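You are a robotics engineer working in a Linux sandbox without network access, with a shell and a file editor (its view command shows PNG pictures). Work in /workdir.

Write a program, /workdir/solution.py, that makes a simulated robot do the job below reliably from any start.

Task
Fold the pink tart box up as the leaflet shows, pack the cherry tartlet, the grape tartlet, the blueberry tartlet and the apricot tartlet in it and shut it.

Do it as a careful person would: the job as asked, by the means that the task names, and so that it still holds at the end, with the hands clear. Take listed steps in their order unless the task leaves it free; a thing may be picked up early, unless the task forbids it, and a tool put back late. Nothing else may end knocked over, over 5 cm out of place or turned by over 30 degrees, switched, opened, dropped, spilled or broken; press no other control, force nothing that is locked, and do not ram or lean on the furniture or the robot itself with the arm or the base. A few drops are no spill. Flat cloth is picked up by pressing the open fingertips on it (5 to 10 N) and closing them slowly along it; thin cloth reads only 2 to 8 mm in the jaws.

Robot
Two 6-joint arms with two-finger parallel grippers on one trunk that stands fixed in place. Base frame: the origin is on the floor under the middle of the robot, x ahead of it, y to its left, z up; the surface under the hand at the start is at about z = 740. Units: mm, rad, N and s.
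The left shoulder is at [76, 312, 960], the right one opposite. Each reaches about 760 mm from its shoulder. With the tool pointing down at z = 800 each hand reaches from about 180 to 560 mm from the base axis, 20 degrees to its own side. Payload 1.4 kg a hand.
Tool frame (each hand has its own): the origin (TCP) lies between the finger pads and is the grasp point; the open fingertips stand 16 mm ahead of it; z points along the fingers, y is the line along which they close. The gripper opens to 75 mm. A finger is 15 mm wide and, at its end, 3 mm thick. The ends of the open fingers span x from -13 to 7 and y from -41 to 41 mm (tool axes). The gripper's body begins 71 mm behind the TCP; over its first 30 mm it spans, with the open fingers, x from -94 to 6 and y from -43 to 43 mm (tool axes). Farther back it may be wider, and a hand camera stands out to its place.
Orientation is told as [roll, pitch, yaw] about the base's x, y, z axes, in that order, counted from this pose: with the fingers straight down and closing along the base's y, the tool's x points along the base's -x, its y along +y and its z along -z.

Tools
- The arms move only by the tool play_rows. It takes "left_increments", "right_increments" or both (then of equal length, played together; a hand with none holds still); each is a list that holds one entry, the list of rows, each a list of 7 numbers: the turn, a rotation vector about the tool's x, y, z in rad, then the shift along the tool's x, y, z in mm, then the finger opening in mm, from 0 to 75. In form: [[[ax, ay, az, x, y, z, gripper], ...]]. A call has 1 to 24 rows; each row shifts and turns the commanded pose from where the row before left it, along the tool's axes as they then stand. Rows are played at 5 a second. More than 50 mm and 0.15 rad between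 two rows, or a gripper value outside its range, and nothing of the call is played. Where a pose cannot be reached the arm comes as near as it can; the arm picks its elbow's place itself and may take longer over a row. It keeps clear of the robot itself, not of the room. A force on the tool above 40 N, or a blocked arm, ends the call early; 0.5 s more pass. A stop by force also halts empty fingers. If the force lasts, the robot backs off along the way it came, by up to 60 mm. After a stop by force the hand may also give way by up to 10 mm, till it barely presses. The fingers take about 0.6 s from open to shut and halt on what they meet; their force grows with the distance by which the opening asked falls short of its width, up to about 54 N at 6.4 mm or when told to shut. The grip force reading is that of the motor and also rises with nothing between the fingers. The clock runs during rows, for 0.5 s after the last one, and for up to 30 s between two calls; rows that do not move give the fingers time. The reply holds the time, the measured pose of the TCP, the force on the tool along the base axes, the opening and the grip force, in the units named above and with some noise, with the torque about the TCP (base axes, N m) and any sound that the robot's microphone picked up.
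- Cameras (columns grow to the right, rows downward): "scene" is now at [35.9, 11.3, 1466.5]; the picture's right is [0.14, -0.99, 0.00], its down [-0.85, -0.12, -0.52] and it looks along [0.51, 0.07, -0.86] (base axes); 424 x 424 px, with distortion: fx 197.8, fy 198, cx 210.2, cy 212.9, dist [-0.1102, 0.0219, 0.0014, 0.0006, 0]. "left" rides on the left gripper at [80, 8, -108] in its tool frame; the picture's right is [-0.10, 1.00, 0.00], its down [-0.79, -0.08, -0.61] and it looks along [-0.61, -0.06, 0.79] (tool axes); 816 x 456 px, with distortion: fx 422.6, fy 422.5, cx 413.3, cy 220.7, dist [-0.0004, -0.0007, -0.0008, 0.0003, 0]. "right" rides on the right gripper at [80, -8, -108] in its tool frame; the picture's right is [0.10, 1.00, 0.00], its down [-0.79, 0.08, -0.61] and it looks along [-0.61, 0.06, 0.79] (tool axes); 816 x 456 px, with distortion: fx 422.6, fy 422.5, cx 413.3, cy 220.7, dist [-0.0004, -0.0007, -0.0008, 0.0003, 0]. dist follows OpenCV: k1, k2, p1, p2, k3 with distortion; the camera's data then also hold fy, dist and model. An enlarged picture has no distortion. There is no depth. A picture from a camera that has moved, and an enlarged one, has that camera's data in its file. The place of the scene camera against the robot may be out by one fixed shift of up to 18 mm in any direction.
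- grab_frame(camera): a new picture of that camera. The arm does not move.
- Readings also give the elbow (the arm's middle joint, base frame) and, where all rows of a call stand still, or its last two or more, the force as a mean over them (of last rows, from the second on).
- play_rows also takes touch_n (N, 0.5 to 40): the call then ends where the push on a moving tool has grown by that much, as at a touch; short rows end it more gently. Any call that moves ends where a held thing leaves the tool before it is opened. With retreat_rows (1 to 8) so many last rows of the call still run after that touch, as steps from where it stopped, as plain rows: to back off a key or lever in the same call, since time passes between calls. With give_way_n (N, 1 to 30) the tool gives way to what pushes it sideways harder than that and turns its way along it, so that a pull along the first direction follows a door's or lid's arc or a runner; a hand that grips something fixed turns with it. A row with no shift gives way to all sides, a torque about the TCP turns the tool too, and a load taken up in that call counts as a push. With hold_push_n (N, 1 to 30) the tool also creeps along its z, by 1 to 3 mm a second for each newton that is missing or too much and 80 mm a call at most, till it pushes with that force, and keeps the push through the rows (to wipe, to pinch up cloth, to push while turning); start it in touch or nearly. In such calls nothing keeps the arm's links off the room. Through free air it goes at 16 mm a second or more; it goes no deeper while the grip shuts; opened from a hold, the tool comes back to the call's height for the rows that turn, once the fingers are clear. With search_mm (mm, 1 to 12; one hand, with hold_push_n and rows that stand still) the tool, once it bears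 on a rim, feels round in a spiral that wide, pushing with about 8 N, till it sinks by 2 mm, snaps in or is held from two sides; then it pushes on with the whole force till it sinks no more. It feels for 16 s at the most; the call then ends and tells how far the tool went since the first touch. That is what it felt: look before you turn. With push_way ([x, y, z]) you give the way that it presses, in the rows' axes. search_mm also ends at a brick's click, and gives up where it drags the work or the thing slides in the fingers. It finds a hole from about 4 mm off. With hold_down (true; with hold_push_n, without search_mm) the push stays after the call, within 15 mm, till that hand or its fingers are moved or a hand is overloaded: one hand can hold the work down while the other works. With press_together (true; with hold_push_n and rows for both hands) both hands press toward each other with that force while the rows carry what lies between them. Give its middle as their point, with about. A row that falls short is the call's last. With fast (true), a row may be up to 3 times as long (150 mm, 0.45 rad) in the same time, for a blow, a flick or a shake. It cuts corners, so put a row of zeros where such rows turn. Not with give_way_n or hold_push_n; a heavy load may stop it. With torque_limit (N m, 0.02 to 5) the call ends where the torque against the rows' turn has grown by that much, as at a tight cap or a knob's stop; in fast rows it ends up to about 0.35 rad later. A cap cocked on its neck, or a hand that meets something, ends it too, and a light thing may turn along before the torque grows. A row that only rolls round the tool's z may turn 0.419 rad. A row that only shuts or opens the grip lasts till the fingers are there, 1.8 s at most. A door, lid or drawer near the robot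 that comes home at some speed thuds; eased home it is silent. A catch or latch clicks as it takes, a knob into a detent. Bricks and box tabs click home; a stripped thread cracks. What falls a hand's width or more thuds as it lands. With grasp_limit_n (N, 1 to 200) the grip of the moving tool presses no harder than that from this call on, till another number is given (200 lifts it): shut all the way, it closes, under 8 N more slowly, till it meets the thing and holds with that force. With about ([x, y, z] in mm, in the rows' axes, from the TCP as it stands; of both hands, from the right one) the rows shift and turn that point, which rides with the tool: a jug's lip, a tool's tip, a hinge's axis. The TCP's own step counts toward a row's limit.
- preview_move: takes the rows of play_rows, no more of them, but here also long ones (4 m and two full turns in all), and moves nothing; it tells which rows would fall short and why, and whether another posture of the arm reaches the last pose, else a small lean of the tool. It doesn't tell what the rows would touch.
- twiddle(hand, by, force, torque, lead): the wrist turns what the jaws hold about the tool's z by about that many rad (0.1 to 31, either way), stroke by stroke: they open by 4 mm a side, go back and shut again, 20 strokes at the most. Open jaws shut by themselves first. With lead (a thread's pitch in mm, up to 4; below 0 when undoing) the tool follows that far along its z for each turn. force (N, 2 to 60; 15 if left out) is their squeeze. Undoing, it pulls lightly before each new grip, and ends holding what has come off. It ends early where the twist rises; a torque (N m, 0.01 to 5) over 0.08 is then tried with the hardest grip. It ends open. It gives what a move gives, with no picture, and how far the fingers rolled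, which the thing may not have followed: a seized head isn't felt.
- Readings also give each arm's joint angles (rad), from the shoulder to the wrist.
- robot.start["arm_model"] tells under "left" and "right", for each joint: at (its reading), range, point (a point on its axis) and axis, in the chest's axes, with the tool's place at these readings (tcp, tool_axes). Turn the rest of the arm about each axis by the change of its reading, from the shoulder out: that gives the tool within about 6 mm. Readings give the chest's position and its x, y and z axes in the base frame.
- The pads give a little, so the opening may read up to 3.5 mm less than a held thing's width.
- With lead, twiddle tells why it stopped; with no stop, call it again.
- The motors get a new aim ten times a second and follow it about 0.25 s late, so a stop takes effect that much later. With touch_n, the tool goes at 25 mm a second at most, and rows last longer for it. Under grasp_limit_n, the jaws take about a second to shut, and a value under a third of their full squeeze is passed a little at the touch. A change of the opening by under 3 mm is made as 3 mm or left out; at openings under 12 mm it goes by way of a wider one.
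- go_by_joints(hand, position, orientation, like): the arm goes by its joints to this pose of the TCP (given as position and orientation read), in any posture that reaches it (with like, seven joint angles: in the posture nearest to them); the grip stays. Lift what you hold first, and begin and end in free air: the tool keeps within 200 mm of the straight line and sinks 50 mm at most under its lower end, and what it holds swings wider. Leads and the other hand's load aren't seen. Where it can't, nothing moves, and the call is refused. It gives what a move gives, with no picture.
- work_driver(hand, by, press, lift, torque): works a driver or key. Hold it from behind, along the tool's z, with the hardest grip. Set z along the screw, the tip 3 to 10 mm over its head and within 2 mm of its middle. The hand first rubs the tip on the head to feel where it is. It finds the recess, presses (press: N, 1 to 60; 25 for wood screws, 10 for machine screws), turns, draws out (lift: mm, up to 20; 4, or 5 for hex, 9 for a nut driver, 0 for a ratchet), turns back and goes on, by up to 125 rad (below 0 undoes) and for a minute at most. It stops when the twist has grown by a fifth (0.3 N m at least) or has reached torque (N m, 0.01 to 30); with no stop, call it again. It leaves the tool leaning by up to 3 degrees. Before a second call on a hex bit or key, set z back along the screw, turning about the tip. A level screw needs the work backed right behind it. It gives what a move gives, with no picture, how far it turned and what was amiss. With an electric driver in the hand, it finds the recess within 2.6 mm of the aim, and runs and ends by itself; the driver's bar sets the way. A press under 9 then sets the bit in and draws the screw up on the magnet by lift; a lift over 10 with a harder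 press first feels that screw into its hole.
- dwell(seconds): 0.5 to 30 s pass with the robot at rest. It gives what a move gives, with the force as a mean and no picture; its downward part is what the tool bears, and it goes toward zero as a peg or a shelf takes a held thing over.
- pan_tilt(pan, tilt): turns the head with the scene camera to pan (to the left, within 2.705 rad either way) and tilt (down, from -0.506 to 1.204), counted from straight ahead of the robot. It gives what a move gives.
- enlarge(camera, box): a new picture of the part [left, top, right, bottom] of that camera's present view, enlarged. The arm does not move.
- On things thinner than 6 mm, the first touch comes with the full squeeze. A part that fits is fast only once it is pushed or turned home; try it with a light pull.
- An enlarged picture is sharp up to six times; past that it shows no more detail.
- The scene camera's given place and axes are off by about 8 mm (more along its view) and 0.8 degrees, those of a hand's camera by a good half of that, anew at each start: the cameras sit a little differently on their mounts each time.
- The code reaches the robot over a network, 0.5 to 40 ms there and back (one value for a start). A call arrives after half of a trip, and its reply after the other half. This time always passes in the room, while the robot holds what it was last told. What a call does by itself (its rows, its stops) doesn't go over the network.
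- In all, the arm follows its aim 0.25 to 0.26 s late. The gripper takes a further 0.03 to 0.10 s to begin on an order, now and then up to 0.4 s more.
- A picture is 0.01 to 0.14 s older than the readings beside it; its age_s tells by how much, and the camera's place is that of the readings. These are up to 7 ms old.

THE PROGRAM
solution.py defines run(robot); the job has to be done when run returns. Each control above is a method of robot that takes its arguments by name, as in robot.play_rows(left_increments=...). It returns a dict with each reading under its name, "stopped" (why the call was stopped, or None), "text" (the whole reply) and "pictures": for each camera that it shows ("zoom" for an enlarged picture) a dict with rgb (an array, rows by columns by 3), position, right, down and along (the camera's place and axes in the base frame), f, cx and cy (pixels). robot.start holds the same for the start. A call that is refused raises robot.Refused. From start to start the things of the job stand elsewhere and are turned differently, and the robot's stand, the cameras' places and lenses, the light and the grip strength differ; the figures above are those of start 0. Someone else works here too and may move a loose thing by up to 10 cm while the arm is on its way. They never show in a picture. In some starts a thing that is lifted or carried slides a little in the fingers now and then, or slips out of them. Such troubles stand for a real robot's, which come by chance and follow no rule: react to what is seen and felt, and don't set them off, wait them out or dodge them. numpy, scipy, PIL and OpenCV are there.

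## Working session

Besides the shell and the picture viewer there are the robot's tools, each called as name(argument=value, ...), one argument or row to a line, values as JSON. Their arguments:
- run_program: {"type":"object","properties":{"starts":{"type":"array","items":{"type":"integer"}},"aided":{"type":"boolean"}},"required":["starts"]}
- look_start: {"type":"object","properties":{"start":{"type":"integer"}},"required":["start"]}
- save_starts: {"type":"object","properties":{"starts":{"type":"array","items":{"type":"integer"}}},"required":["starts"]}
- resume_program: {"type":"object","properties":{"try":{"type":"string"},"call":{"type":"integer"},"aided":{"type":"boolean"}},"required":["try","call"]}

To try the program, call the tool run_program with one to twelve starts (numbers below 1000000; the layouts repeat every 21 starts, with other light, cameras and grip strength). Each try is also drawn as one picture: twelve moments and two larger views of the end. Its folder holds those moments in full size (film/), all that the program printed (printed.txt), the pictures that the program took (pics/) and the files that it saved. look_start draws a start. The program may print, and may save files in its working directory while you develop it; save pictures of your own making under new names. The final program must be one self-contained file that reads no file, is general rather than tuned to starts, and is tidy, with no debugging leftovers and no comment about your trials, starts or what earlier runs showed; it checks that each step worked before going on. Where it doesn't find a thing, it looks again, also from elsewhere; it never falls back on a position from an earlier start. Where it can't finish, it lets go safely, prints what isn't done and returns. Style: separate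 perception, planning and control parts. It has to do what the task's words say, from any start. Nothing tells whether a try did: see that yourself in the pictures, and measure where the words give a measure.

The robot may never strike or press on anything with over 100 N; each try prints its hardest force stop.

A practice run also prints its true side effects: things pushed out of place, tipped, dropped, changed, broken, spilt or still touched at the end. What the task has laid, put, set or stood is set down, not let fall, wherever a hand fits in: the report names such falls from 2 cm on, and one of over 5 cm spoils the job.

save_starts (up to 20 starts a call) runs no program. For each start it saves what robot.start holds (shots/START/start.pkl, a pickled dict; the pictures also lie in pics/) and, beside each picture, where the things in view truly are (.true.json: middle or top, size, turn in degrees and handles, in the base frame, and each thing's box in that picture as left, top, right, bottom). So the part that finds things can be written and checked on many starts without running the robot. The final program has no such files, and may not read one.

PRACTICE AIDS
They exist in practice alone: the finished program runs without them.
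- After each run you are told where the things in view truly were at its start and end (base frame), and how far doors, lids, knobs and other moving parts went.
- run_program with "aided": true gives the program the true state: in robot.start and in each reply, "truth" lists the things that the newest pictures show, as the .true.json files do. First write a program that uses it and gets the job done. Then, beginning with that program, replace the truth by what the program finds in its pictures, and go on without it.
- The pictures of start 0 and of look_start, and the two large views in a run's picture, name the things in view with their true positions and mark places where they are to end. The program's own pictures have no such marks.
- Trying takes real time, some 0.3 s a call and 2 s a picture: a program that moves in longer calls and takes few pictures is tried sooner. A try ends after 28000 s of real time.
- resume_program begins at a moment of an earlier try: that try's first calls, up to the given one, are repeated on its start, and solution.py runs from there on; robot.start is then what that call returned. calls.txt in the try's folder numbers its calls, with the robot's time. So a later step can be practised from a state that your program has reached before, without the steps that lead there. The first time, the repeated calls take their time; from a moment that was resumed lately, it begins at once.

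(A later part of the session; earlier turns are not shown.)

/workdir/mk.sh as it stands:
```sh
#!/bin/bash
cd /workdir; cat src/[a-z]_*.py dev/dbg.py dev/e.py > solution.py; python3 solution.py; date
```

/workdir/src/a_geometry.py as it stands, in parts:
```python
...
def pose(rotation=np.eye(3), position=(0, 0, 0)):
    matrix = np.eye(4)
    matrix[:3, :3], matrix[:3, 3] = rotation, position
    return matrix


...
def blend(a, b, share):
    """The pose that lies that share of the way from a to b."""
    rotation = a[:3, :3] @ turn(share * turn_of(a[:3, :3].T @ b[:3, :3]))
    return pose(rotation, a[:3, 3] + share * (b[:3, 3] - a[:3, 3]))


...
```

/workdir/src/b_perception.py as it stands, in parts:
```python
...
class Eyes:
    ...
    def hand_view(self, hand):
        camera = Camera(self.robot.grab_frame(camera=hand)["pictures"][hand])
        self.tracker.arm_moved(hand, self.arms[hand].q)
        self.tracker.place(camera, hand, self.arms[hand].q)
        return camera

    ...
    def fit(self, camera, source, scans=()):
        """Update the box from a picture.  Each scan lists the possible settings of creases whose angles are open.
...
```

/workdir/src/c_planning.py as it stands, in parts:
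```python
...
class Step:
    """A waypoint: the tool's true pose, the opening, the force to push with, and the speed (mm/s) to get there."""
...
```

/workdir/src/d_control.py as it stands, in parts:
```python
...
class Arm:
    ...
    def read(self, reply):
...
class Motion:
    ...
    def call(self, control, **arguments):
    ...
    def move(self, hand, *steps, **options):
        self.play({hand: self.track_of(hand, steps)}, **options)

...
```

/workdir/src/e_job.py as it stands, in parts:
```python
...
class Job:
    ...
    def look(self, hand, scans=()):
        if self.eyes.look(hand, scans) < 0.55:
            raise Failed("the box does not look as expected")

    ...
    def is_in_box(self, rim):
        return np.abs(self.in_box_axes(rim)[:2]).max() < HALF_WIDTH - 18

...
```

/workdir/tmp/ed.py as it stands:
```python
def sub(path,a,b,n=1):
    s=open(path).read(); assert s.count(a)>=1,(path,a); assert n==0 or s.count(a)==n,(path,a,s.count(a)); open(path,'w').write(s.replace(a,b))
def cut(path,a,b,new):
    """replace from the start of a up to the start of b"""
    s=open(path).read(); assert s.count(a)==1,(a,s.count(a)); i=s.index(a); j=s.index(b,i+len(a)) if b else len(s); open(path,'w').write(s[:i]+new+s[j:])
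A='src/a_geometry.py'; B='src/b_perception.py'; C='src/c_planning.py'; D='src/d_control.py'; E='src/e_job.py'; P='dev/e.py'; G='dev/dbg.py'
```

```bash
cd /workdir; cat runs/104_start191/out.txt
```

```text
old cherry [ 0.8  1.2  0.5  1.3  1.4 -0.6] [ 5. -5.  5.] [0. 0. 1.] [0. 0. 1.] [0. 0. 0.] 40.6
old grape [0.9 1.1 0.7 1.3 1.6 0.4] [ 2. -3.  1.] [0. 0. 0.] [0. 0. 0.] [0. 0. 0.] 40.6
old blueberry [ 1.   1.2  0.4  1.3  1.4 -0.8] [ 5. -6.  8.] [0. 0. 1.] [0. 0. 1.] [0. 0. 0.] 40.6
old apricot [0.9 1.1 0.7 0.9 1.7 0.1] [ 2. -2.  3.] [1. 0. 0.] [1. 0. 0.] [0. 0. 0.] 40.6
ease cherry [ 0.8  1.2  0.5  1.2  1.4 -0.6] [1. 0. 1.] [0. 0. 0.] [0. 0. 0.] [0. 0. 0.] 40.6
ease grape [0.9 1.1 0.7 1.3 1.6 0.4] [ 1. -1.  0.] [0. 0. 0.] [0. 0. 0.] [0. 0. 0.] 40.6
ease blueberry [ 1.   1.2  0.4  1.3  1.4 -0.8] [ 5. -6.  8.] [1. 0. 1.] [1. 0. 1.] [1. 0. 1.] 40.6
ease apricot [0.9 1.1 0.7 0.9 1.7 0.1] [1. 0. 0.] [1. 0. 0.] [0. 0. 0.] [0. 0. 0.] 40.6
slow cherry [ 0.8  1.2  0.5  1.3  1.4 -0.6] [ 2. -2.  1.] [0. 0. 1.] [0. 0. 1.] [0. 0. 1.] 40.6
slow grape [0.9 1.1 0.7 1.3 1.6 0.4] [0. 0. 0.] [0. 1. 0.] [0. 0. 0.] [0. 0. 0.] 40.6
slow blueberry [ 1.   1.2  0.5  1.3  1.4 -0.8] [ 6. -9. 12.] [ 3. -5.  7.] [ 3. -4.  7.] [0. 0. 0.] 40.6
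slow apricot [0.9 1.1 0.7 0.9 1.7 0.1] [ 2. -1.  2.] [0. 1. 0.] [0. 1. 0.] [0. 0. 0.] 40.6
```

```bash
cd /workdir && ls src && wc -l src/*.py && sed -n 1,130p src/e_job.py
```

```text
a_geometry.py
b_perception.py
c_planning.py
d_control.py
e_job.py
   231 src/a_geometry.py
   672 src/b_perception.py
   342 src/c_planning.py
   342 src/d_control.py
   899 src/e_job.py
  2486 total


# ======================================================================================
# The job
# ======================================================================================

PARKED = {hand: pose(turn([0, -0.1, 0]) @ POINTING_DOWN, (230, s * 430, 950)) for hand, s in zip(HANDS, (1, -1))}
VIEWS = {"right": [((-90, -60, 190), (0.2, 0.05, -1), (-1, 0, 0)), ((-60, -60, 100), (0.1, 0.1, -1), (-1, 0, 0)),
                   ((-40, 0, 70), (0.3, 0.2, -1), (-0.3, -1, 0)), ((-60, -20, 70), (0.1, 0.3, -1), (-0.5, 1, 0))],
         "left": [((-70, 120, 190), (0.3, -0.4, -1), (-1, 0.3, 0)), ((-40, 100, 100), (0.3, -0.3, -1), (-1, 0.3, 0)),
                  ((-40, 70, 70), (0.3, -0.5, -1), (0, 1, 0)), ((-60, 80, 70), (0.4, -0.3, -1), (-1, -0.4, 0))]}
WORK_PLACE, PACKING_PLACE = (397, -188), (380, -125)
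SURVEYS = [at_tartlet(vec(*place), lean, heading) for place, lean, heading in (
    ((265, 240, 990), -0.05, 0), ((330, 180, 980), -0.05, -0.2), ((400, 150, 930), 0, -0.3),
    ((380, 330, 960), 0, 0), ((330, 40, 900), 0, -0.7))]
HEAD_TARGETS = ((400, -40), (400, -300), (400, 300))
SIDES, WINGS = ("near side", "far side"), ("near wing", "far wing")
FRONT_EARS, BACK_EARS = ("far front ear", "near front ear"), ("near back ear", "far back ear")

EAR_SCANS = [scan(([ear], -0.9, 1.9)) for ear in FRONT_EARS + BACK_EARS]
LID_SCAN = [scan((["lid"], 1.05, 1.68), (["flap"], 0.85, 1.9))]
LOCKED = dict.fromkeys(("front", "rim", "inner"), np.pi / 2)

# What the head looks at to check a task: a point on the box's long axis, a radius round it, and the creases to scan.
AT_BASE = 20, 190, []
AT_SIDES = 0, 190, [scan(([side], 0, 2)) for side in SIDES] + EAR_SCANS
AT_EARS = 0, 180, EAR_SCANS
AT_FRONT = 10, 180, [scan((["front"], 0, 1.06), (["rim", "inner"], 0.03, 1.25)) + [LOCKED]] + EAR_SCANS[2:]
AT_BACK_EARS = -30, 170, EAR_SCANS[2:]
AT_WINGS = -190, 190, [scan(([crease], 0, 2)) for crease in (*WINGS, "flap")]
AT_LID = -70, 230, [scan((["back"], 0.03, 1.65), (["lid"], -0.04, 1.65))]
AT_WHOLE = -70, 260, []


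class Job:
    def __init__(self, robot):
        self.motion = Motion(robot)
        self.arms, self.tracker = self.motion.arms, self.motion.tracker
        self.eyes = Eyes(robot, self.arms, self.tracker)
        self.loose, self.packed, self.vacated = {}, {}, []
        self.calibrated, self.rim_pressed = set(), False

    def tasks(self):
        """Each task's words, its action, the test that it is done, and the view that this test goes by."""
        def above(angle, *creases):
            return min(self.angle(crease) for crease in creases) > angle

        return [
            ("lay the blank ready", self.get_ready, lambda: len(self.calibrated) == 2, AT_BASE),
            ("raise the side walls", self.raise_sides, lambda: above(1.47, *SIDES), AT_SIDES),
            ("turn in the front ears", self.turn_front_ears, lambda: above(1.2, *FRONT_EARS), AT_EARS),
            ("raise the front wall", self.raise_front, lambda: above(0.65, "front"), AT_FRONT),
            ("lock the front wall", self.lock_front, lambda: self.rim_pressed and self.tracker.is_locked(), AT_FRONT),
            ("turn in the back ears", self.turn_back_ears, lambda: above(1.2, *BACK_EARS), AT_BACK_EARS),
            ("fold the flap and wings", self.fold_wings, lambda: above(0.88, "flap") and above(1.5, *WINGS), AT_WINGS),
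            ("raise the back wall", self.raise_back, lambda: above(0.3, "back"), AT_LID),
            ("pack the tartlets", self.pack_all, lambda: len(self.packed) == len(TARTLETS), AT_WHOLE),
            ("shut the lid", self.shut, lambda: self.angle("back", "lid") > 3.05, AT_LID)]

    def attempt(self, words, act, *arguments):
        """Returns whether an action ran to its end; if not, the hands are taken off the work."""
        try:
            act(*arguments)
        except (Failed, ValueError) as trouble:
            print(f"Trying to {words}: {trouble}.")
            self.withdraw()
            return False
        return True

    def carry_out(self, words, act, is_done, view):
        for _ in range(4):
            if is_done():
                return
            self.attempt(words, act)
            if not any(self.attempt("check the box", self.survey, view) for _ in range(3)):
                raise Failed("the box could not be checked")
        if not is_done():
            raise Failed("it did not work in four tries")

    # ---- common moves and looks ----

    def at(self, place, z, x, point=TIP):
        return pointing(self.tracker.box(), place, z, x, point)

    def angle(self, *creases):
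        return sum(self.tracker.angles()[crease] for crease in creases)

    def is_parked(self, hand):
        return np.linalg.norm(self.motion.aim(hand)[:3, 3] - PARKED[hand][:3, 3]) < 50

    def park(self, hand):
        if not self.is_parked(hand):
            top = np.vstack(outlines(self.tracker.panels()))[:, 2].max() - TABLE
            self.motion.travel(hand, PARKED[hand], clear=np.clip(top + 20, 75, 190 if hand == "right" else 110))

    def recover(self, hand):
        """After a move that was cut short: let go, rise, and make the commanded pose known again."""
        self.motion.get_clear(hand, min(WIDEST, self.arms[hand].opening + 20))

    def withdraw(self):
        """Take both hands off the work; one that holds it down goes last."""
        for hand in sorted(HANDS, key=lambda hand: self.arms[hand].push.any()):
            if not self.is_parked(hand):
                self.recover(hand)
        self.tracker.disturb(10, 0.06)

    def look(self, hand, scans=()):
        if self.eyes.look(hand, scans) < 0.55:
            raise Failed("the box does not look as expected")

    def survey(self, view):
        """With both hands out of the way, look at the box from the head."""
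        for hand in HANDS:
            self.park(hand)
        self.tracker.disturb(4, 0.03)
        if self.eyes.wide is None or self.eyes.look_from_head(*view) < 0.65:
            self.find_box(view)
        for crease in HELD_BY_TABS if self.tracker.is_locked() else ():
            self.tracker.expect(crease, np.pi / 2, 0.012)

    def find_box(self, view):
        for target in HEAD_TARGETS:
            self.eyes.turn_head(target)
            if (self.eyes.find_box() and self.eyes.look_from_head(-70, 300, view[2]) > 0.4
                    and self.eyes.look_from_head(*view) > 0.55):
                return
        raise Failed("the box was not found")

    # ---- getting ready ----
```

```bash
cd /workdir && sed -n 540,760p src/e_job.py
```

```text
        motion.move("right", Step(steps[0].tool, 30, speed=60))
        motion.settle("right", steps[0].tool)
        motion.squeeze("right", 0, 14, 6)
        for step in steps[1:]:
            with contextlib.suppress(Failed):
                motion.follow("right", [step], 12)
        motion.call("dwell", seconds=3)
        motion.retrace("right", steps[8:])
        motion.squeeze("right", 16)
        tool = motion.aim("right")
        motion.move("right", Step(tool @ pose(position=-60 * EZ)))
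        self.let_go("left")
        self.tracker.expect("back", 0.57, 0.1)

    # ---- packing ----

    def in_box_axes(self, rim):
        return apply(np.linalg.inv(self.tracker.box()), rim)

    def is_in_box(self, rim):
        return np.abs(self.in_box_axes(rim)[:2]).max() < HALF_WIDTH - 18

    def see_tartlets(self, source, middle, span, with_box=False):
        """Note the tartlets that a camera shows within a span of a place; the packed ones in the box's axes."""
        found = self.eyes.see_tartlets(source, middle, span, with_box)
        for kind, rim in found.items():
            self.loose.pop(kind, None)
            self.packed.pop(kind, None)
            if np.linalg.norm(self.in_box_axes(rim)[:2] - PLACES[kind]) < 21:
                self.packed[kind] = self.in_box_axes(rim)
            else:
                self.loose[kind] = rim
        return found

    def search_for(self, kind, hand_first):
        def from_head():
            self.park("left")
            areas = (vec(430, 240, TABLE), 300), (box[:3, 3], 220)
            return any(kind in self.see_tartlets("head", middle, span) for middle, span in areas)

        def from_hand():
            for view in (viewing(apply(box, (0, 0, 70)), 0.5, -0.9), *SURVEYS):
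                self.motion.travel("left", view, WIDEST, 110)
                if kind in self.see_tartlets("left", vec(420, 100), 400):
                    return True
            return False

        box = self.tracker.box()
        if not (from_hand() or from_head() if hand_first else from_head() or from_hand()):
            raise Failed("it was not found")

    def ways_to(self, rim, lean, opening, kind):
        """For each heading at which the left hand can lean so over a tartlet: the room that it has there."""
        chain, poses = self.arms["left"].chain, self.tracker.panels()
        rims = {**self.loose, **{other: apply(poses["base"], place) for other, place in self.packed.items()}}
        others = [place for other, place in rims.items() if other != kind]
        straight, ways = np.arctan2(*(rim - chain.points[0])[1::-1]), {}
        for heading in straight + np.arange(-1.5, 1.51, 0.15):
            tools = at_tartlet(rim, lean, heading), at_tartlet(rim, lean, heading, CARRIED), viewing(rim, lean, heading)
            postures = (self.motion.posture("left", tool) for tool in tools)
            reached = (q is not None and chain.margin(q) > 0.12 and q[2] > 0.45 for q in postures)
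            if all(map(clears_trunk, tools)) and all(reached):
                ways[heading] = min(room_around(tools[0], opening, poses, others), 10) - abs(heading - straight)
        return ways

    def choose_grasp(self, kind, goal):
        """The hand's lean and its headings for taking a tartlet and for setting it down; None if there is no way."""
        choices = []
        for lean in np.arange(-0.4, 0.66, 0.08):
            setting = self.ways_to(goal, lean, RELEASED, kind)
            taking = setting and self.ways_to(self.loose[kind], lean, 70, kind)
            if taking:
                room = min(max(taking.values()), max(setting.values()))
                choices.append((room - 4 * abs(lean), lean, max(taking, key=taking.get), max(setting, key=setting.get)))
        return max(choices)[1:] if choices else None

    def choose_move(self, kind):
        """Where a tartlet goes next, and with which grasp: into the box, or first to where another one stood."""
        def in_box():
            return apply(self.tracker.box(), (*PLACES[kind], CARD + TART_HEIGHT))

        free = [spot for spot in self.vacated
                if not self.is_in_box(spot) and all(np.linalg.norm(spot - rim) > 65 for rim in self.loose.values())]
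        for goal in (in_box, *(spot.copy for spot in sorted(free, key=lambda spot: abs(spot[0] - 400)))):
            grasp = self.choose_grasp(kind, goal())
            if grasp:
                return goal, *grasp
        return None

    def holds_tartlet(self):
        return self.eyes.carrying and 36 < self.arms["left"].opening < 52

    def lower_to(self, tool, opening=None, tries=2):
        self.motion.move("left", Step(tool, opening, speed=50))
        self.motion.settle("left", tool, 1.5, tries)
        if self.motion.tool("left")[2, 3] > tool[2, 3] + 8:
            raise Failed("something is in the way")

    def land(self, tool):
        """Lower the held tartlet onto its place.  One that has slid in the fingers lands early and is not pushed on."""
        self.motion.move("left", Step(tool, speed=30))
        if self.motion.tool("left")[2, 3] < tool[2, 3] + 5:
            self.motion.settle("left", tool, 1.8, 2)
        if self.motion.tool("left")[2, 3] > tool[2, 3] + 15:
            raise Failed("something is in the way")

    def take_tartlet(self, kind, lean, heading):
        """Returns whether the tartlet was where it had been seen, and is now held."""
        motion, arm, expected = self.motion, self.arms["left"], self.loose.pop(kind)
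        motion.travel("left", viewing(expected, lean, heading), WIDEST)
        for above, span, within in ((24, 140, 28), (0, 60, 8)):
            seen = kind in self.see_tartlets("left", expected, span) and kind in self.loose
            if (not seen or np.linalg.norm(self.loose[kind][:2] - expected[:2]) > within
                    or not clears_trunk(at_tartlet(self.loose[kind] + 6 * EX, lean, heading))):
                return False
            expected = self.loose[kind]
            self.lower_to(at_tartlet(expected, lean, heading, above), 72)
        motion.squeeze("left", RELEASED)
        for _ in range(3):
            motion.squeeze("left", 0, GENTLE, 7)
            if arm.opening < 49.7:
                break
        self.vacated.append(self.loose.pop(kind))
        self.eyes.carrying = True
        if not self.holds_tartlet():
            raise Failed("the fingers did not close on it")
        return True

    def carry_tartlet(self, hover):
        """Take the held tartlet low over the table, and high over the box's walls, to a pose."""
        motion, lifted = self.motion, self.motion.aim("left")
        near_box = np.linalg.norm((lifted - self.tracker.box())[:2, 3]) < 170
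        lifted[2, 3] = max(lifted[2, 3], TABLE + TART_HEIGHT + (CARD + CARRIED if near_box else BOARD + 34))
        way = np.linalg.norm((hover - lifted)[:2, 3]) + 1
        motion.move("left", Step(lifted, speed=50))
        motion.regain("left")
        rising = pose(position=-EZ * 10) @ blend(lifted, hover, max(1 - 170 / way, 0))
        risen = pose(position=EZ * 4) @ blend(hover, pose(lifted[:3, :3], (*lifted[:2, 3], hover[2, 3])),
                                              min(130 / way, 1))
        motion.move("left", Step(rising, speed=110), Step(risen), Step(hover, speed=80))
        if not self.holds_tartlet():
            raise Failed("it slipped out of the fingers")

    def set_down_tartlet(self, goal, lean, heading):
        """Bring the held tartlet to where goal tells its rim is to be, and let go of it there."""
        motion = self.motion

        def over_goal(above):
            return at_tartlet(goal(), lean, heading, above)

        self.carry_tartlet(over_goal(CARRIED))
        if self.is_in_box(goal()) and self.eyes.look("left") < 0.55:
            self.find_box(AT_WHOLE)
            motion.move("left", Step(over_goal(CARRIED), speed=60))
        self.lower_to(over_goal(24), tries=3)
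        self.land(over_goal(0))
        motion.squeeze("left", RELEASED, GENTLE, 4)
        self.eyes.carrying = False
        motion.move("left", Step(over_goal(25), speed=40), Step(over_goal(55), speed=70),
                    Step(viewing(goal() + 10 * EZ, lean, heading), WIDEST), grasp_limit_n=200)
        self.see_tartlets("left", goal(), 110, with_box=True)

    def move_tartlet(self, kind, goal, lean, taking, setting):
        """Take a tartlet and set it down; if that is cut short twice, put it back, or at least down."""
        if not self.take_tartlet(kind, lean, taking):
            return self.motion.squeeze("left", 72)
        for place, heading in ((goal, setting), (goal, setting), (self.vacated[-1].copy, taking)):
            try:
                return self.set_down_tartlet(place, lean, heading)
            except Failed as trouble:
                if not self.holds_tartlet():
                    raise
                print(f"Carrying the {kind} tartlet: {trouble}.")
        self.motion.sink("left", TABLE + BOARD + TART_HEIGHT - 13)
        raise Failed("it could not be set down in its place")

    def pack(self, kind):
        for attempt in range(7):
            if kind not in self.loose and kind not in self.packed:
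                self.search_for(kind, hand_first=attempt % 3 == 2)
            if kind in self.packed:
                return
            move = self.choose_move(kind)
            if self.is_in_box(self.loose[kind]) and (attempt > 3 or not move):
                self.packed[kind] = self.in_box_axes(self.loose.pop(kind))
                return
            if not move:
                raise Failed("it is out of reach")
            try:
                self.move_tartlet(kind, *move)
            except Failed as trouble:
                print(f"Moving the {kind} tartlet: {trouble}.")
                self.loose.pop(kind, None)
                self.eyes.carrying = False
                self.recover("left")

    def pack_all(self):
        if not self.packed:
            self.move_box(PACKING_PLACE, 14)
            self.park("right")
        for kind in TARTLETS:
            try:
                self.pack(kind)
            except Failed as trouble:
                print(f"Packing the {kind} tartlet: {trouble}.")
                self.loose.pop(kind, None)

    # ---- shutting ----

    def facing_flap(self):
        return self.placed((0, 170, 110), leaning(0.95))

    def clamp_box(self):
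        """Take the near side wall between the left hand's jaws and press the box onto the table by it."""
        motion = self.motion

        def tool():
            return astride(self.tracker.box(), "near side", np.pi / 2, 40, 33, 0.9, 1)

        motion.travel("left", self.shifted(tool(), vec(0, 25, 45)), 26)
        self.look("left")
```

```bash
cd /workdir && cat tmp/mv2.py && cat dev/e.py | head -80
```

```text
import json,glob,pickle,re,sys,numpy as np
for d in sys.argv[1:]:
    L=pickle.load(open(d+'/log.pkl','rb')); out=open(d+'/out.txt').read()
    grabs=[i for i,(n,k,r) in enumerate(L,1) if n=='grab_frame' and k['camera']!='scene']
    fs=[f for f in sorted(glob.glob(d+'/pics/*.json')) if re.search(r'/(\d+)_(left|right).json',f) and '/000_' not in f]
    if len(fs)!=len(grabs): continue
    for m in re.finditer(r'#\d+ carry_tartlet.*?( e\[.*?\] F\[.*?\]).*\n  look#(\d+) l ([\d.]+) (\w+)',out):
        i=int(m.group(2)); j=json.load(open(fs[grabs.index(i)])); n,k,r=L[i]
        if float(m.group(3))<0.9 or 'c' in m.group(4): print(d[-3:],i,m.group(3),m.group(4),'age',j['age_s'],m.group(1),len(L[i-2][1]['left_increments'][0]),L[i-2][2]['left_position'],n=='pan_tilt' and (r['left_position'],round(r['clock']-L[i-2][2]['clock'],1)))
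def exp(J,n):
    tasks=J.tasks()
    for k in range(getattr(J,'stage',0),len(tasks)):
        J.R.verbose=k>0; J.carry_out(*tasks[k]); J.stage=k+1; mark(J,tasks[k][0])
        if k==STOP: raise Failed('stop')
STOP=99
FORCE=False; RETRY=False
_guide=Job.guide_flap
def forced(self,lowering,leeway):
    """dev only: land the flap's edge on the wall's top"""
    if type(self.R.r).__name__=='Fake': return _guide(self,lowering,leeway)
    if RETRY and not getattr(self,'retried',0):
        self.retried=1; raise Failed('forced retry')
    if not FORCE or getattr(self,'forced',0): return _guide(self,lowering,leeway)
    self.forced=1; m=self.motion; y=0; L=lowering[0][0]
    def edge(): return apply(fold(np.eye(4),{k:np.radians(self.R.ang(k)) for k in ('back','lid','flap')})['flap'],(0,-340,0))
    for rise in (0.36,0.31,0.27,0.24):
        m.play({'left':m.track_of('left',[Step(self.shifted(L.tool,vec(0,10,0)),60,0.6*L.push[:3],50,point=L.point)]),'right':m.track_of('right',[self.on_lid(rise,5)])},trimmed=['left'])
        e=edge(); print('   edge',e.round(1),y)
        if e[2]<53: break
    m.move('right',self.on_lid(0.2,6))
    m.move('left',Step(self.shifted(m.aim('left'),vec(0,30,5)),rows=4))
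    print('   edge',edge().round(1),y)
    return True
Job.guide_flap=forced
```

```bash
cd /workdir && sed -n 470,672p src/b_perception.py
```

```text
        """Find how the hand's camera sits from the outline of its own fingers.  Returns whether that outline fits."""
        darkness = -cv2.GaussianBlur(camera.rgb.astype(np.float32).mean(2), (0, 0), 0.7)
        points, along, outward = finger_edges(opening)

        def measure(reach):
            camera.pose = self.mount(hand)
            slopes = camera.slopes(points)
            normals = image_normals(slopes, along, outward)
            miss, drop = find_drops(darkness, camera.project(points), normals, np.full(len(points), reach))
            pull = np.einsum("ni,nij->nj", normals, slopes)
            jacobian = np.zeros((len(points), len(self.x)))
            lines = np.hstack([pull, cross(points, pull)])
            jacobian[:, self.part[hand, "mount"]] = -lines @ rigid_twists(camera.pose[:3, 3]).T
            return jacobian, miss, np.full(len(points), 0.5), 0.5 * (drop > 15)

        before, view, outcomes = (self.x, self.cov), self.mount(hand)[:3, 2], []
        for nearer in np.arange(-20, 21, 5):
            self.x, self.cov = (values.copy() for values in before)
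            self.x[self.part[hand, "mount"][:3]] += nearer * view
            share = self.update(measure, (35, 25, 15, 8, 4, 2, 2)).mean()
            outcomes.append((share - abs(nearer) / 1000, (self.x, self.cov)))
        share, after = max(outcomes, key=lambda outcome: outcome[0])
        self.x, self.cov = after if share > 0.68 else before
        return share > 0.68

    def edges_in_view(self, camera, poses, blocked, panels):
        """Of the chosen panels' edge points that the camera sees: index, place, pixel, normal, slopes and depth."""
        index, points, along, outward = visible_edges(poses, camera, panels[EDGE_PANEL])
        pixels = camera.project(points)
        keep = sample(blocked, pixels, 0) == 0
        slopes, depth = camera.slopes(points[keep]), (points[keep] - camera.pose[:3, 3]) @ camera.pose[:3, 2]
        return index[keep], points[keep], pixels[keep], image_normals(slopes, along[keep], outward[keep]), slopes, depth

    def align(self, camera, source, q, pink, blocked, panels):
        """Try many likely errors of the camera's place and the box's.

        That one is taken with which the edges of these panels best part the pink from the rest.
        """
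        entries, twists = self.place(camera, source, q)
        _, points, _, outward = visible_edges(self.panels(), camera, panels[EDGE_PANEL])
        if len(points) < 10:
            return
        points, outward = (values[::len(values) // 100 + 1] for values in (points, outward))
        moving, doubt, index = np.zeros((len(self.x), 6)), self.cov.copy(), self.part["box"][[0, 1, 5]]
        moving[entries], moving[self.part["box"]] = -twists, rigid_twists(self.box()[:3, 3])
        doubt[index, index] += np.square([12, 12, 0.06])
        root, best = np.linalg.cholesky(moving.T @ doubt @ moving), np.zeros((1, 6))
        for spread, beside in ((1.2, 7), (0.45, 4), (0.15, 2.5)):
            draws = best[np.arange(len(DRAWS)) % len(best)] + spread * DRAWS
            tried = (draws @ root.T)[:, None]
            moved = points + tried[..., :3] + cross(tried[..., 3:], points)
            inner, outer = (camera.project(moved + way * outward) for way in (-beside, beside))
            gains = np.clip((sample(pink, inner, 0) - sample(pink, outer, 0)) / 18, 0, 1) - 0.3
            gains = gains * camera.shows(inner) * (1 - sample(blocked, outer, 0))
            best = draws[np.argsort(0.4 * np.square(draws).sum(1) - gains.sum(1))[:12]]
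        step = doubt @ moving @ np.linalg.solve(root.T, best[0])
        self.x = self.x + step
        self.disturb(3 + 0.3 * np.linalg.norm(step[index[:2]]), 0.02 + 0.3 * abs(step[index[2]]))

    def choose(self, camera, pink, blocked, candidates):
        """Of several settings of some creases, the one whose area and edges the picture bears out best."""
        moved, scores = moved_by(candidates[0]), []
        names, poses, angles = np.array(list(PANELS)), self.panels(), self.angles()
        scale = np.linalg.norm(np.vstack(outlines(poses, names[moved])).mean(0) - camera.pose[:3, 3]) / camera.focal[0]
        odds = card_odds(camera.rgb, pink, blocked | paint_panels(camera, poses, names[~moved]))
        for candidate in candidates:
            poses = fold(self.box(), {**angles, **candidate})
            area = odds[paint_panels(camera, poses, names[moved]) > 0].sum() * scale ** 2
            index, _, pixels, normals, _, depth = self.edges_in_view(camera, poses, blocked, moved)
            reach = 0.8 + 0.9 * camera.focal[0] / depth
            drop = find_drops(pink, pixels, normals, reach, blocked)[1] if len(index) else np.zeros(0)
            surprise = sum(abs(angle - angles[crease]) for crease, angle in candidate.items())
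            scores.append(area / 25 + (np.clip(drop / 18, 0, 1) - 0.4).sum() - 2 * surprise)
        return candidates[int(np.argmax(scores))]

    def see_box(self, camera, source, q, pink, blocked, ignore=()):
        """Fit the box's edges in a picture.  Returns how many edge points fit, and how many are in view."""
        cap = np.ones(len(self.x))
        cap[self.part["creases"]] = np.minimum(0.08 / np.sqrt(np.diag(self.cov)[self.part["creases"]]), 1)
        doubt, wanted = self.cov * np.outer(cap, cap), ~moved_by(ignore)

        def measure(reach):
            entries, twists = self.place(camera, source, q)
            poses = self.panels()
            index, points, pixels, normals, slopes, depth = self.edges_in_view(camera, poses, blocked, wanted)
            jacobian = np.zeros((len(index), len(self.x)))
            if len(index) == 0:
                return jacobian, depth, depth, depth
            pull = np.einsum("ni,nij->nj", normals, slopes)
            lines = np.hstack([pull, cross(points, pull)])
            creases = np.array([hinge_twist(apply(poses[name], PANELS[name].pivot),
                                            poses[name][:3, :3] @ PANELS[name].axis) for name in HINGES])
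            jacobian[:, entries] = -lines @ twists.T
            jacobian[:, self.part["box"]] = lines @ rigid_twists(poses["base"][:3, 3]).T
            jacobian[:, self.part["creases"]] = lines @ creases.T * MOVED_BY[EDGE_PANEL[index]]
            spread = np.hypot(0.4, np.where(EDGE_IS_CREASE[index], 0.6, 0.25) * camera.focal[0] / depth)
            unsure = np.sqrt(np.einsum("ni,ij,nj->n", jacobian, doubt, jacobian))
            miss, drop = find_drops(pink, pixels, normals, np.minimum(3 * unsure + 3 * spread, reach + spread), blocked)
            found = drop > 6
            crowd = np.bincount(EDGE_ID[index], found)[EDGE_ID[index]]
            return jacobian, miss, spread, found / (1 + crowd / 4)

        fits = self.update(measure, (70, 45, 30, 20, 12, 7, 4, 2, 2))
        self.place(camera, source, q)
        return fits.sum(), len(fits)

    def explain(self, camera, source, q, pink, blocked, scans, coarse):
        """Like see_box, but first the box is roughly aligned, if asked for, and each scan's best setting is taken."""
        unknown = [crease for scan in scans for crease in scan[0]]
        if coarse:
            self.align(camera, source, q, pink, blocked, ~moved_by(unknown))
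        if scans:
            doubt = self.cov.copy()
            self.see_box(camera, source, q, pink, blocked, unknown)
            self.cov = doubt
        for scan in scans:
            for crease, angle in self.choose(camera, pink, blocked, scan).items():
                self.expect(crease, angle, 0.25)
        return self.see_box(camera, source, q, pink, blocked)


class Eyes:
    """Takes the pictures and keeps the tracker up to date with them."""

    def __init__(self, robot, arms, tracker):
        self.robot, self.arms, self.tracker = robot, arms, tracker
        self.wide, self.carrying = None, False

    def turn_head(self, point):
        self.robot.pan_tilt(pan=float(np.arctan2(point[1], point[0])), tilt=1.05)

    def find_box(self):
        """Look for the box all over the table.  Returns whether it was found."""
        self.wide, tracker = Camera(self.robot.grab_frame(camera="scene")["pictures"]["scene"]), self.tracker
        tracker.place(self.wide, "head")
        yaws = np.radians(np.arange(-180, 180, 4))
        place, score = find_box(self.wide, self.robot_mask(self.wide, "head"), (400, -150), tracker.angles(), yaws)
        if score > 0.45:
            tracker.reset(tracker.part["box"][[0, 1, 5]], place, [15, 15, 0.05])
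        return score > 0.45

    def zoom(self, point, radius):
        """The head's enlarged view of what lies within a radius of a point."""
        half = max(36, radius * self.wide.focal[0] / ((point - self.wide.pose[:3, 3]) @ self.wide.pose[:3, 2]))
        middle = np.clip(self.wide.project(point), half, len(self.wide.rgb) - 1 - half)
        box = [int(v) for v in (*(middle - half), *(middle + half))]
        camera = Camera(self.robot.enlarge(camera="scene", box=box)["pictures"]["zoom"])
        self.tracker.place(camera, "head")
        return camera

    def hand_view(self, hand):
        camera = Camera(self.robot.grab_frame(camera=hand)["pictures"][hand])
        self.tracker.arm_moved(hand, self.arms[hand].q)
        self.tracker.place(camera, hand, self.arms[hand].q)
        return camera

    def robot_mask(self, camera, source):
        """Where the arms, and a tartlet that the left one carries, are in a picture."""
        shapes = [(apply(self.tracker.links("left", self.arms["left"].q)[0], [(0, 0, 8)]), 34)] if self.carrying else []
        for hand, arm in self.arms.items():
            own = robot_shapes(*self.tracker.links(hand, arm.q)[:2], arm.opening)
            shapes += own if hand != source else own[:1] + own[-2:]
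        return paint_shapes(camera, shapes)

    def fit(self, camera, source, scans=()):
        """Update the box from a picture.  Each scan lists the possible settings of creases whose angles are open.

        Returns the share of the edges in view that fit; where that is too small, nothing is changed.
        """
        tracker, q = self.tracker, None if source == "head" else self.arms[source].q
        before, blocked, outcomes = (tracker.x, tracker.cov), self.robot_mask(camera, source), []
        for coarse in (False, True):
            for pink in pinkness(camera.rgb):
                tracker.x, tracker.cov = (values.copy() for values in before)
                fitting, seen = tracker.explain(camera, source, q, pink, blocked, scans, coarse)
                outcomes.append((2 * fitting - seen - 10 * coarse, fitting, seen, (tracker.x, tracker.cov)))
            _, fitting, seen, after = max(outcomes, key=lambda outcome: outcome[0])
            if fitting >= 0.88 * seen:
                break
        tracker.x, tracker.cov = after if fitting > 0.5 * seen + 4 else before
        tracker.place(camera, source, q)
        return fitting / seen if seen >= 25 else float(source != "head")

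    def look(self, hand, scans=()):
        return self.fit(self.hand_view(hand), hand, scans)

    def look_from_head(self, along, radius, scans=()):
        """Look at what lies within a radius of a point on the box's long axis."""
        return self.fit(self.zoom(apply(self.tracker.box(), (0, along, 20)), radius), "head", scans)

    def see_tartlets(self, source, middle, span, with_box=False):
        camera = self.zoom(middle, span) if source == "head" else self.hand_view(source)
        if with_box:
            self.fit(camera, source)
        return find_tartlets(camera, self.robot_mask(camera, source), middle, span)

    def check_mount(self, hand):
        """Like look, but first find how the camera sits.  Returns whether that was found."""
        camera = self.hand_view(hand)
        found = self.tracker.see_fingers(camera, hand, self.arms[hand].opening)
        self.tracker.place(camera, hand, self.arms[hand].q)
        self.fit(camera, hand)
        return found
```

```bash
cd /workdir && python3 tmp/mv2.py runs/102_* 2>&1 | cut -c1-170; grep -h -A1 "carry_tartlet" runs/102_*/out.txt | grep "look#" | awk '{print $3}' | sort -n | tr '\n' ' '
```

```text
190 537 0.69 151c age 0.031  e[1 -3 -3] F[3 -5 1] 22 [355.2, -94.0, 828.2] False
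191 514 0.42 27c age 0.029  e[1 -3 -4] F[3 -3 -0] 19 [409.6, -91.4, 824.4] ([406.8, -88.5, 819.9], 1.4)
191 562 0.32 21c age 0.045  e[2 -5 1] F[-2 5 0] 19 [350.5, -156.5, 828.0] ([348.0, -152.9, 824.5], 1.4)
191 591 0.99 74c age 0.047  e[3 -1 4] F[-6 9 -0] 21 [409.1, -153.7, 828.2] False
194 526 0.58 44c age 0.045  e[5 -7 4] F[3 -1 1] 16 [422.4, -95.2, 833.1] False
194 550 0.89 202 age 0.025  e[3 -2 2] F[-4 6 -1] 15 [353.1, -90.6, 831.2] False
196 511 0.79 54c age 0.046  e[-1 -1 2] F[-4 5 -1] 16 [407.9, -87.8, 828.5] False
197 537 0.12 9c age 0.019  e[7 -9 3] F[-3 4 0] 19 [424.7, -120.0, 836.1] ([418.2, -112.9, 831.9], 1.3)
200 606 0.79 48c age 0.125  e[-0 -6 3] F[-4 6 0] 23 [416.4, -162.4, 831.2] False
0.12 0.32 0.42 0.58 0.69 0.79 0.79 0.89 0.90 0.90 0.95 0.95 0.96 0.96 0.96 0.96 0.96 0.96 0.97 0.97 0.97 0.97 0.97 0.98 0.98 0.98 0.98 0.98 0.98 0.99 0.99 0.99 0.99 0.99 0.99 0.99 0.99 0.99 0.99 0.99 0.99 0.99 0.99 1.00 1.00 1.00 1.00 1.00 1.00 
```

```bash
cd /workdir && cat > tmp/p1.py <<'EOF'
exec(open('tmp/ed.py').read())
sub(B,'''    def fit(self, camera, source, scans=()):
        """Update the box from a picture.  Each scan lists the possible settings of creases whose angles are open.

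        Returns the share of the edges in view that fit; where that is too small, nothing is changed.
''','''    def fit(self, camera, source, scans=(), needed=0.5):
        """Update the box from a picture.  Each scan lists the possible settings of creases whose angles are open.

        Returns the share of the edges in view that fit; where that is less than needed, nothing is changed.
''')
sub(B,"after if fitting > 0.5 * seen + 4 else before","after if fitting > needed * seen + 4 else before")
sub(B,'''    def look(self, hand, scans=()):
        return self.fit(self.hand_view(hand), hand, scans)''','''    def look(self, hand, scans=(), needed=0.5):
        return self.fit(self.hand_view(hand), hand, scans, needed)''')
sub(E,'''        motion.move("left", Step(rising, speed=110), Step(risen), Step(hover, speed=80))
''','''        slowing = [Step(blend(risen, hover, share), speed=speed) for share, speed in ((0.6, 80), (0.87, 55), (1, 28))]
        motion.move("left", Step(rising, speed=110), Step(risen), *slowing)
        motion.call("dwell", seconds=1)
''')
sub(E,'''        """Take the held tartlet low over the table, and high over the box's walls, to a pose."""
''','''        """Take the held tartlet low over the table, and high over the box's walls, to a pose; let the arm calm down."""
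''')
sub(E,'''self.is_in_box(goal()) and self.eyes.look("left") < 0.55:''','''self.is_in_box(goal()) and self.eyes.look("left", needed=0.7) < 0.75:''')
EOF
python3 tmp/p1.py && grep -n "def look\|def fit\|Eyes\.\(look\|fit\)" dev/dbg.py dev/e.py; sed -n 1,200p dev/dbg.py | grep -n "look\|fit"
```

```text
46:        if f.name not in ('caller','play','move','follow','fit','look','look_from_head','check_mount','dplay','dfit'): return f.name
69:    J.R=R; M,E,T=J.motion,J.eyes,J.tracker; play,fit=M.play,E.fit; dry=type(R.r).__name__=='Fake'
83:    def dfit(cam,source,scans=()):
88:        pickle.dump(dict(state_of(J),cam=dict(cam.__dict__,rgb=cv2.imencode('.png',cam.rgb)[1]),source=source,scans=scans,truth={k:R.ang(k) for k in TN},box=R.truth.get('pink tart box')),open(f'look{R.n:04d}.pkl','wb'))
89:        OUT.clear(); r=fit(cam,source,scans); overlay(T,E,cam,source,f'o{R.n:04d}_{source}'); b=T.get('box'); tb=R.truth.get('pink tart box'); o=max(OUT); sh=o[1]/max(o[2],1),o[1],1+any(x[3] for x in OUT)
93:        print(f'  look#{R.n} {source[0]} {sh[0]:.2f} {sh[1]}{"c"*(sh[2]-1)} {e} {bad}'+(' score' if scans else ''))
127:    M.play,E.fit=dplay,dfit
```

```bash
cd /workdir && sed -i 's/def dfit(cam,source,scans=()):/def dfit(cam,source,scans=(),needed=0.5):/; s/r=fit(cam,source,scans);/r=fit(cam,source,scans,needed);/' dev/dbg.py && sed -n 83,95p dev/dbg.py | cut -c1-200 && ./mk.sh && timeout 550 python3 dev/dry.py 5 2>&1 | tail -5; awk 'length>120' src/*.py
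```

```text
    def dfit(cam,source,scans=(),needed=0.5):
        K=[k for s in scans for k in s[0]]
        if dry:
            for k in K*(source!='head'): T.expect(k,DRY(k,T.angles()[k]),0.01)
            return 1
        pickle.dump(dict(state_of(J),cam=dict(cam.__dict__,rgb=cv2.imencode('.png',cam.rgb)[1]),source=source,scans=scans,truth={k:R.ang(k) for k in TN},box=R.truth.get('pink tart box')),open(f'look{R
        OUT.clear(); r=fit(cam,source,scans,needed); overlay(T,E,cam,source,f'o{R.n:04d}_{source}'); b=T.get('box'); tb=R.truth.get('pink tart box'); o=max(OUT); sh=o[1]/max(o[2],1),o[1],1+any(x[3] fo
        if tb and sh[0]>0.85 and sh[1]>60: J.gauge=b[[0,1,5]]-vec(*tb['centre'][:2],np.radians(tb['yaw']%360-180))
        bad=' '.join(f'{ab(k)}={np.degrees(v):.0f}/{R.ang(k):.0f}'+'!'*bool(abs(np.degrees(v)-R.ang(k))>6) for k,v in T.angles().items() if k in K or abs(np.degrees(v)-R.ang(k))>4)
        e=f"err({b[0]-tb['centre'][0]:.0f},{b[1]-tb['centre'][1]:.0f},{np.degrees(b[5])-(tb['yaw']%360-180):.0f})" if tb else f'est({b[0]:.0f},{b[1]:.0f},{np.degrees(b[5]):.0f})'
        print(f'  look#{R.n} {source[0]} {sh[0]:.2f} {sh[1]}{"c"*(sh[2]-1)} {e} {bad}'+(' score' if scans else ''))
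        return r
    OUT=[]; ex=T.explain
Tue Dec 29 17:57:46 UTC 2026
  grasp blueberry [ 0.4  -0.44 -1.76]
  grasp apricot [ 0.48 -0.63 -0.77]
5 ok 678 s; lowest over y>0/35: carry_out/attempt/raise_sides/hold/travel 32/54 carry_out/attempt/raise_sides/hold 26/58 carry_out/attempt/raise_sides/let_go -57/-36 carry_out/attempt/raise_front 19/38 carry_out/attempt/lock_front/roll_front 38/43 carry_out/attempt/pack_all/pack/dmv/move_tartlet/g/take_tartlet/g/lower_to 16/16 carry_out/attempt/pack_all/pack/dmv/move_tartlet/dsd/g/set_down_tartlet/carry_tartlet 24/24 carry_out/attempt/shut/lower_lid/clamp_box 25/25 carry_out/attempt/shut/lower_lid/unclamp_box 13/13 
 margins carry_out/attempt/pack_all/move_box 0.13 carry_out/attempt/pack_all/move_box/leave_side 0.13 
 trunk carry_out/attempt/pack_all/move_box/grip_side/travel 122 carry_out/attempt/pack_all/move_box/travel 162 carry_out/attempt/pack_all/park/travel 114 carry_out/attempt/pack_all/pack/dmv/move_tartlet/g/take_tartlet/travel 138
```

```bash
cd /workdir && sed -n 752,899p src/e_job.py
```

```text
        return self.placed((0, 170, 110), leaning(0.95))

    def clamp_box(self):
        """Take the near side wall between the left hand's jaws and press the box onto the table by it."""
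        motion = self.motion

        def tool():
            return astride(self.tracker.box(), "near side", np.pi / 2, 40, 33, 0.9, 1)

        motion.travel("left", self.shifted(tool(), vec(0, 25, 45)), 26)
        self.look("left")
        motion.move("left", Step(tool(), speed=60))
        motion.settle("left", tool(), 2)
        motion.squeeze("left", 0, 25, 6)
        motion.move("left", Step(tool(), push=-7 * EZ, rows=3))

    def unclamp_box(self):
        motion, tool = self.motion, self.motion.tool("left")
        motion.move("left", Step(tool, rows=3))
        motion.squeeze("left", 20)
        motion.move("left", Step(self.shifted(tool, vec(0, 25, 28))), Step(self.shifted(tool, vec(0, 110, 40))),
                    Step(self.facing_flap()))

    def brace_box(self):
        """Press on the front wall's top with the left fingertips, from where a lowered lid leaves them room."""
        self.motion.travel("left", self.facing_flap(), 0)
        self.look("left")
        above, down = (self.placed((0, 83, z), leaning(1.05)) for z in (64, 51))
        self.motion.move("left", Step(above, speed=80))
        self.motion.settle("left", above)
        self.motion.move("left", Step(down, push=-10 * EZ, rows=4))

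    def unbrace_box(self):
        tool = self.motion.tool("left")
        self.motion.move("left", Step(self.shifted(tool, 6 * EZ), rows=3), Step(self.shifted(tool, vec(0, 50, 15))),
                         Step(self.facing_flap()))

    def lower_lid(self):
        """Bring the lid most of the way down; the left hand holds the box for as long as it has room."""
        motion, creased = self.motion, self.angle("lid") > 0.3
        take, leave = (self.brace_box, self.unbrace_box) if creased else (self.clamp_box, self.unclamp_box)
        take()
        steps = plan_lower(self.tracker.box(), self.tracker.angles(), creased)
        held = len(steps) if creased else 14
        motion.travel("right", self.shifted(steps[0].tool, vec(0, -120 if creased else -35, 0)), 0, 190)
        reached = len(motion.follow("right", steps[:held], 10))
        if reached < held:
            motion.retrace("right", steps[:reached + 1])
        leave()
        if reached < held or held + len(motion.follow("right", steps[held:], 10)) < len(steps):
            raise Failed("the lid does not come down")
        self.tracker.expect("back", 1.53, 0.04)
        self.tracker.expect("lid", 1.22, 0.04)
        self.tracker.disturb(6, 0.04, (0, 3, 0))
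        self.look("left")

    def on_lid(self, rise, force=1.5):
        return on_lid(self.tracker.box(), self.tracker.angles(), rise, force)

    def lid_rise(self):
        """How steeply the lid slopes up under the right hand's fingers."""
        height = (apply(self.motion.tool("right"), TIP) - apply(self.on_lid(0).tool, TIP))[2]
        return np.arcsin(np.clip(height / LID_LEVER, -1, 1))

    def guide_flap(self, lowering, leeway):
        """Take the lid down while the left fingers guide its flap.

        Returns whether it came down without thrusting them aside by more than the leeway.
        """
        motion = self.motion
        for pair in lowering:
            motion.play({hand: motion.track_of(hand, [step]) for hand, step in zip(HANDS, pair)}, trimmed=["left"])
            aside = apply(motion.tool("left"), TIP) - apply(motion.aim("left"), TIP)
            if aside @ self.tracker.box()[:3, 1] > leeway:
                return False
            if self.lid_rise() < 0.225:
                break
        return self.lid_rise() < 0.235

    def look_at_flap(self, scans=()):
        self.tracker.expect("lid", np.pi / 2 - self.lid_rise(), 0.04)
        self.eyes.look("left", scans)

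    def tuck_flap(self, deeper, scans):
        """Bend the flap in and lead it behind the front wall.  Returns whether it seems to be there."""
        motion = self.motion

        def plan():
            return plan_tuck(self.tracker.box(), self.tracker.angles(), deeper)

        motion.follow("right", [self.on_lid(AJAR)], 6, 2.5)
        motion.move("left", Step(self.shifted(plan()[0][0][0].tool, vec(0, 30, 0)), 60))
        self.look_at_flap(scans)
        motion.follow_both(plan()[0], 8, 3.5)
        self.tracker.disturb(3, 0.02)
        self.tracker.expect("flap", 1.8, 0.15)
        self.look_at_flap()
        down = self.guide_flap(plan()[1], 5.5 + max(deeper, 0))
        motion.move("right", self.on_lid(self.lid_rise(), 3) if down else self.on_lid(AJAR, 1))
        motion.move("left", Step(self.shifted(motion.aim("left"), vec(0, 60, 10)), rows=4))
        self.tracker.disturb(4, 0.03)
        self.look_at_flap(LID_SCAN)
        return self.angle("back", "lid") > (2.85 if self.angle("flap") > 1.4 else 3.07)

    def press_lid(self):
        """Returns whether the lid went home; if its flap stands on the front wall, the hand stays on it."""
        motion, steps = self.motion, [self.on_lid(rise, 4) for rise in (0.12, 0.05, -0.02, -0.06)]
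        motion.follow("right", steps, 8, 2.5)
        if self.lid_rise() > 0.15:
            motion.move("right", self.on_lid(AJAR, 1))
            self.tracker.disturb(4, 0.03)
            self.tracker.expect("flap", 1.1, 0.08)
            return False
        motion.call("dwell", seconds=5)
        tool = motion.tool("right")
        motion.move("right", Step(self.shifted(tool, 3 * EZ), rows=3), Step(self.shifted(tool, vec(0, -90, 110))))
        motion.call("dwell", seconds=5)
        self.tracker.expect("lid", np.pi / 2, 0.04)
        self.tracker.expect("flap", np.pi / 2, 0.04)
        return True

    def shut(self):
        if self.angle("back", "lid") < 2.8:
            self.tracker.expect("flap", min(self.angle("flap"), 1.1), 0.08)
            if self.angle("back", "lid") < 1.2:
                self.move_box(PACKING_PLACE, 28)
                self.park("right")
            self.lower_lid()
        else:
            self.motion.travel("right", self.on_lid(AJAR).tool, 0, 130)
            if self.press_lid():
                return
            self.motion.travel("left", self.facing_flap())
        for count, deeper in enumerate((2, 4, 0, 6, -2, 3)):
            if self.tuck_flap(deeper, LID_SCAN if count else ()) and self.press_lid():
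                return
        raise Failed("the lid's flap does not go in")


def run(robot):
    job = Job(robot)
    tasks = job.tasks()
    for number, task in enumerate(tasks):
        try:
            job.carry_out(*task)
        except Failed as trouble:
            print(f"Could not {task[0]}: {trouble}.")
            print("Not done: " + "; ".join(words for words, *_ in tasks[number:]) + ".")
```

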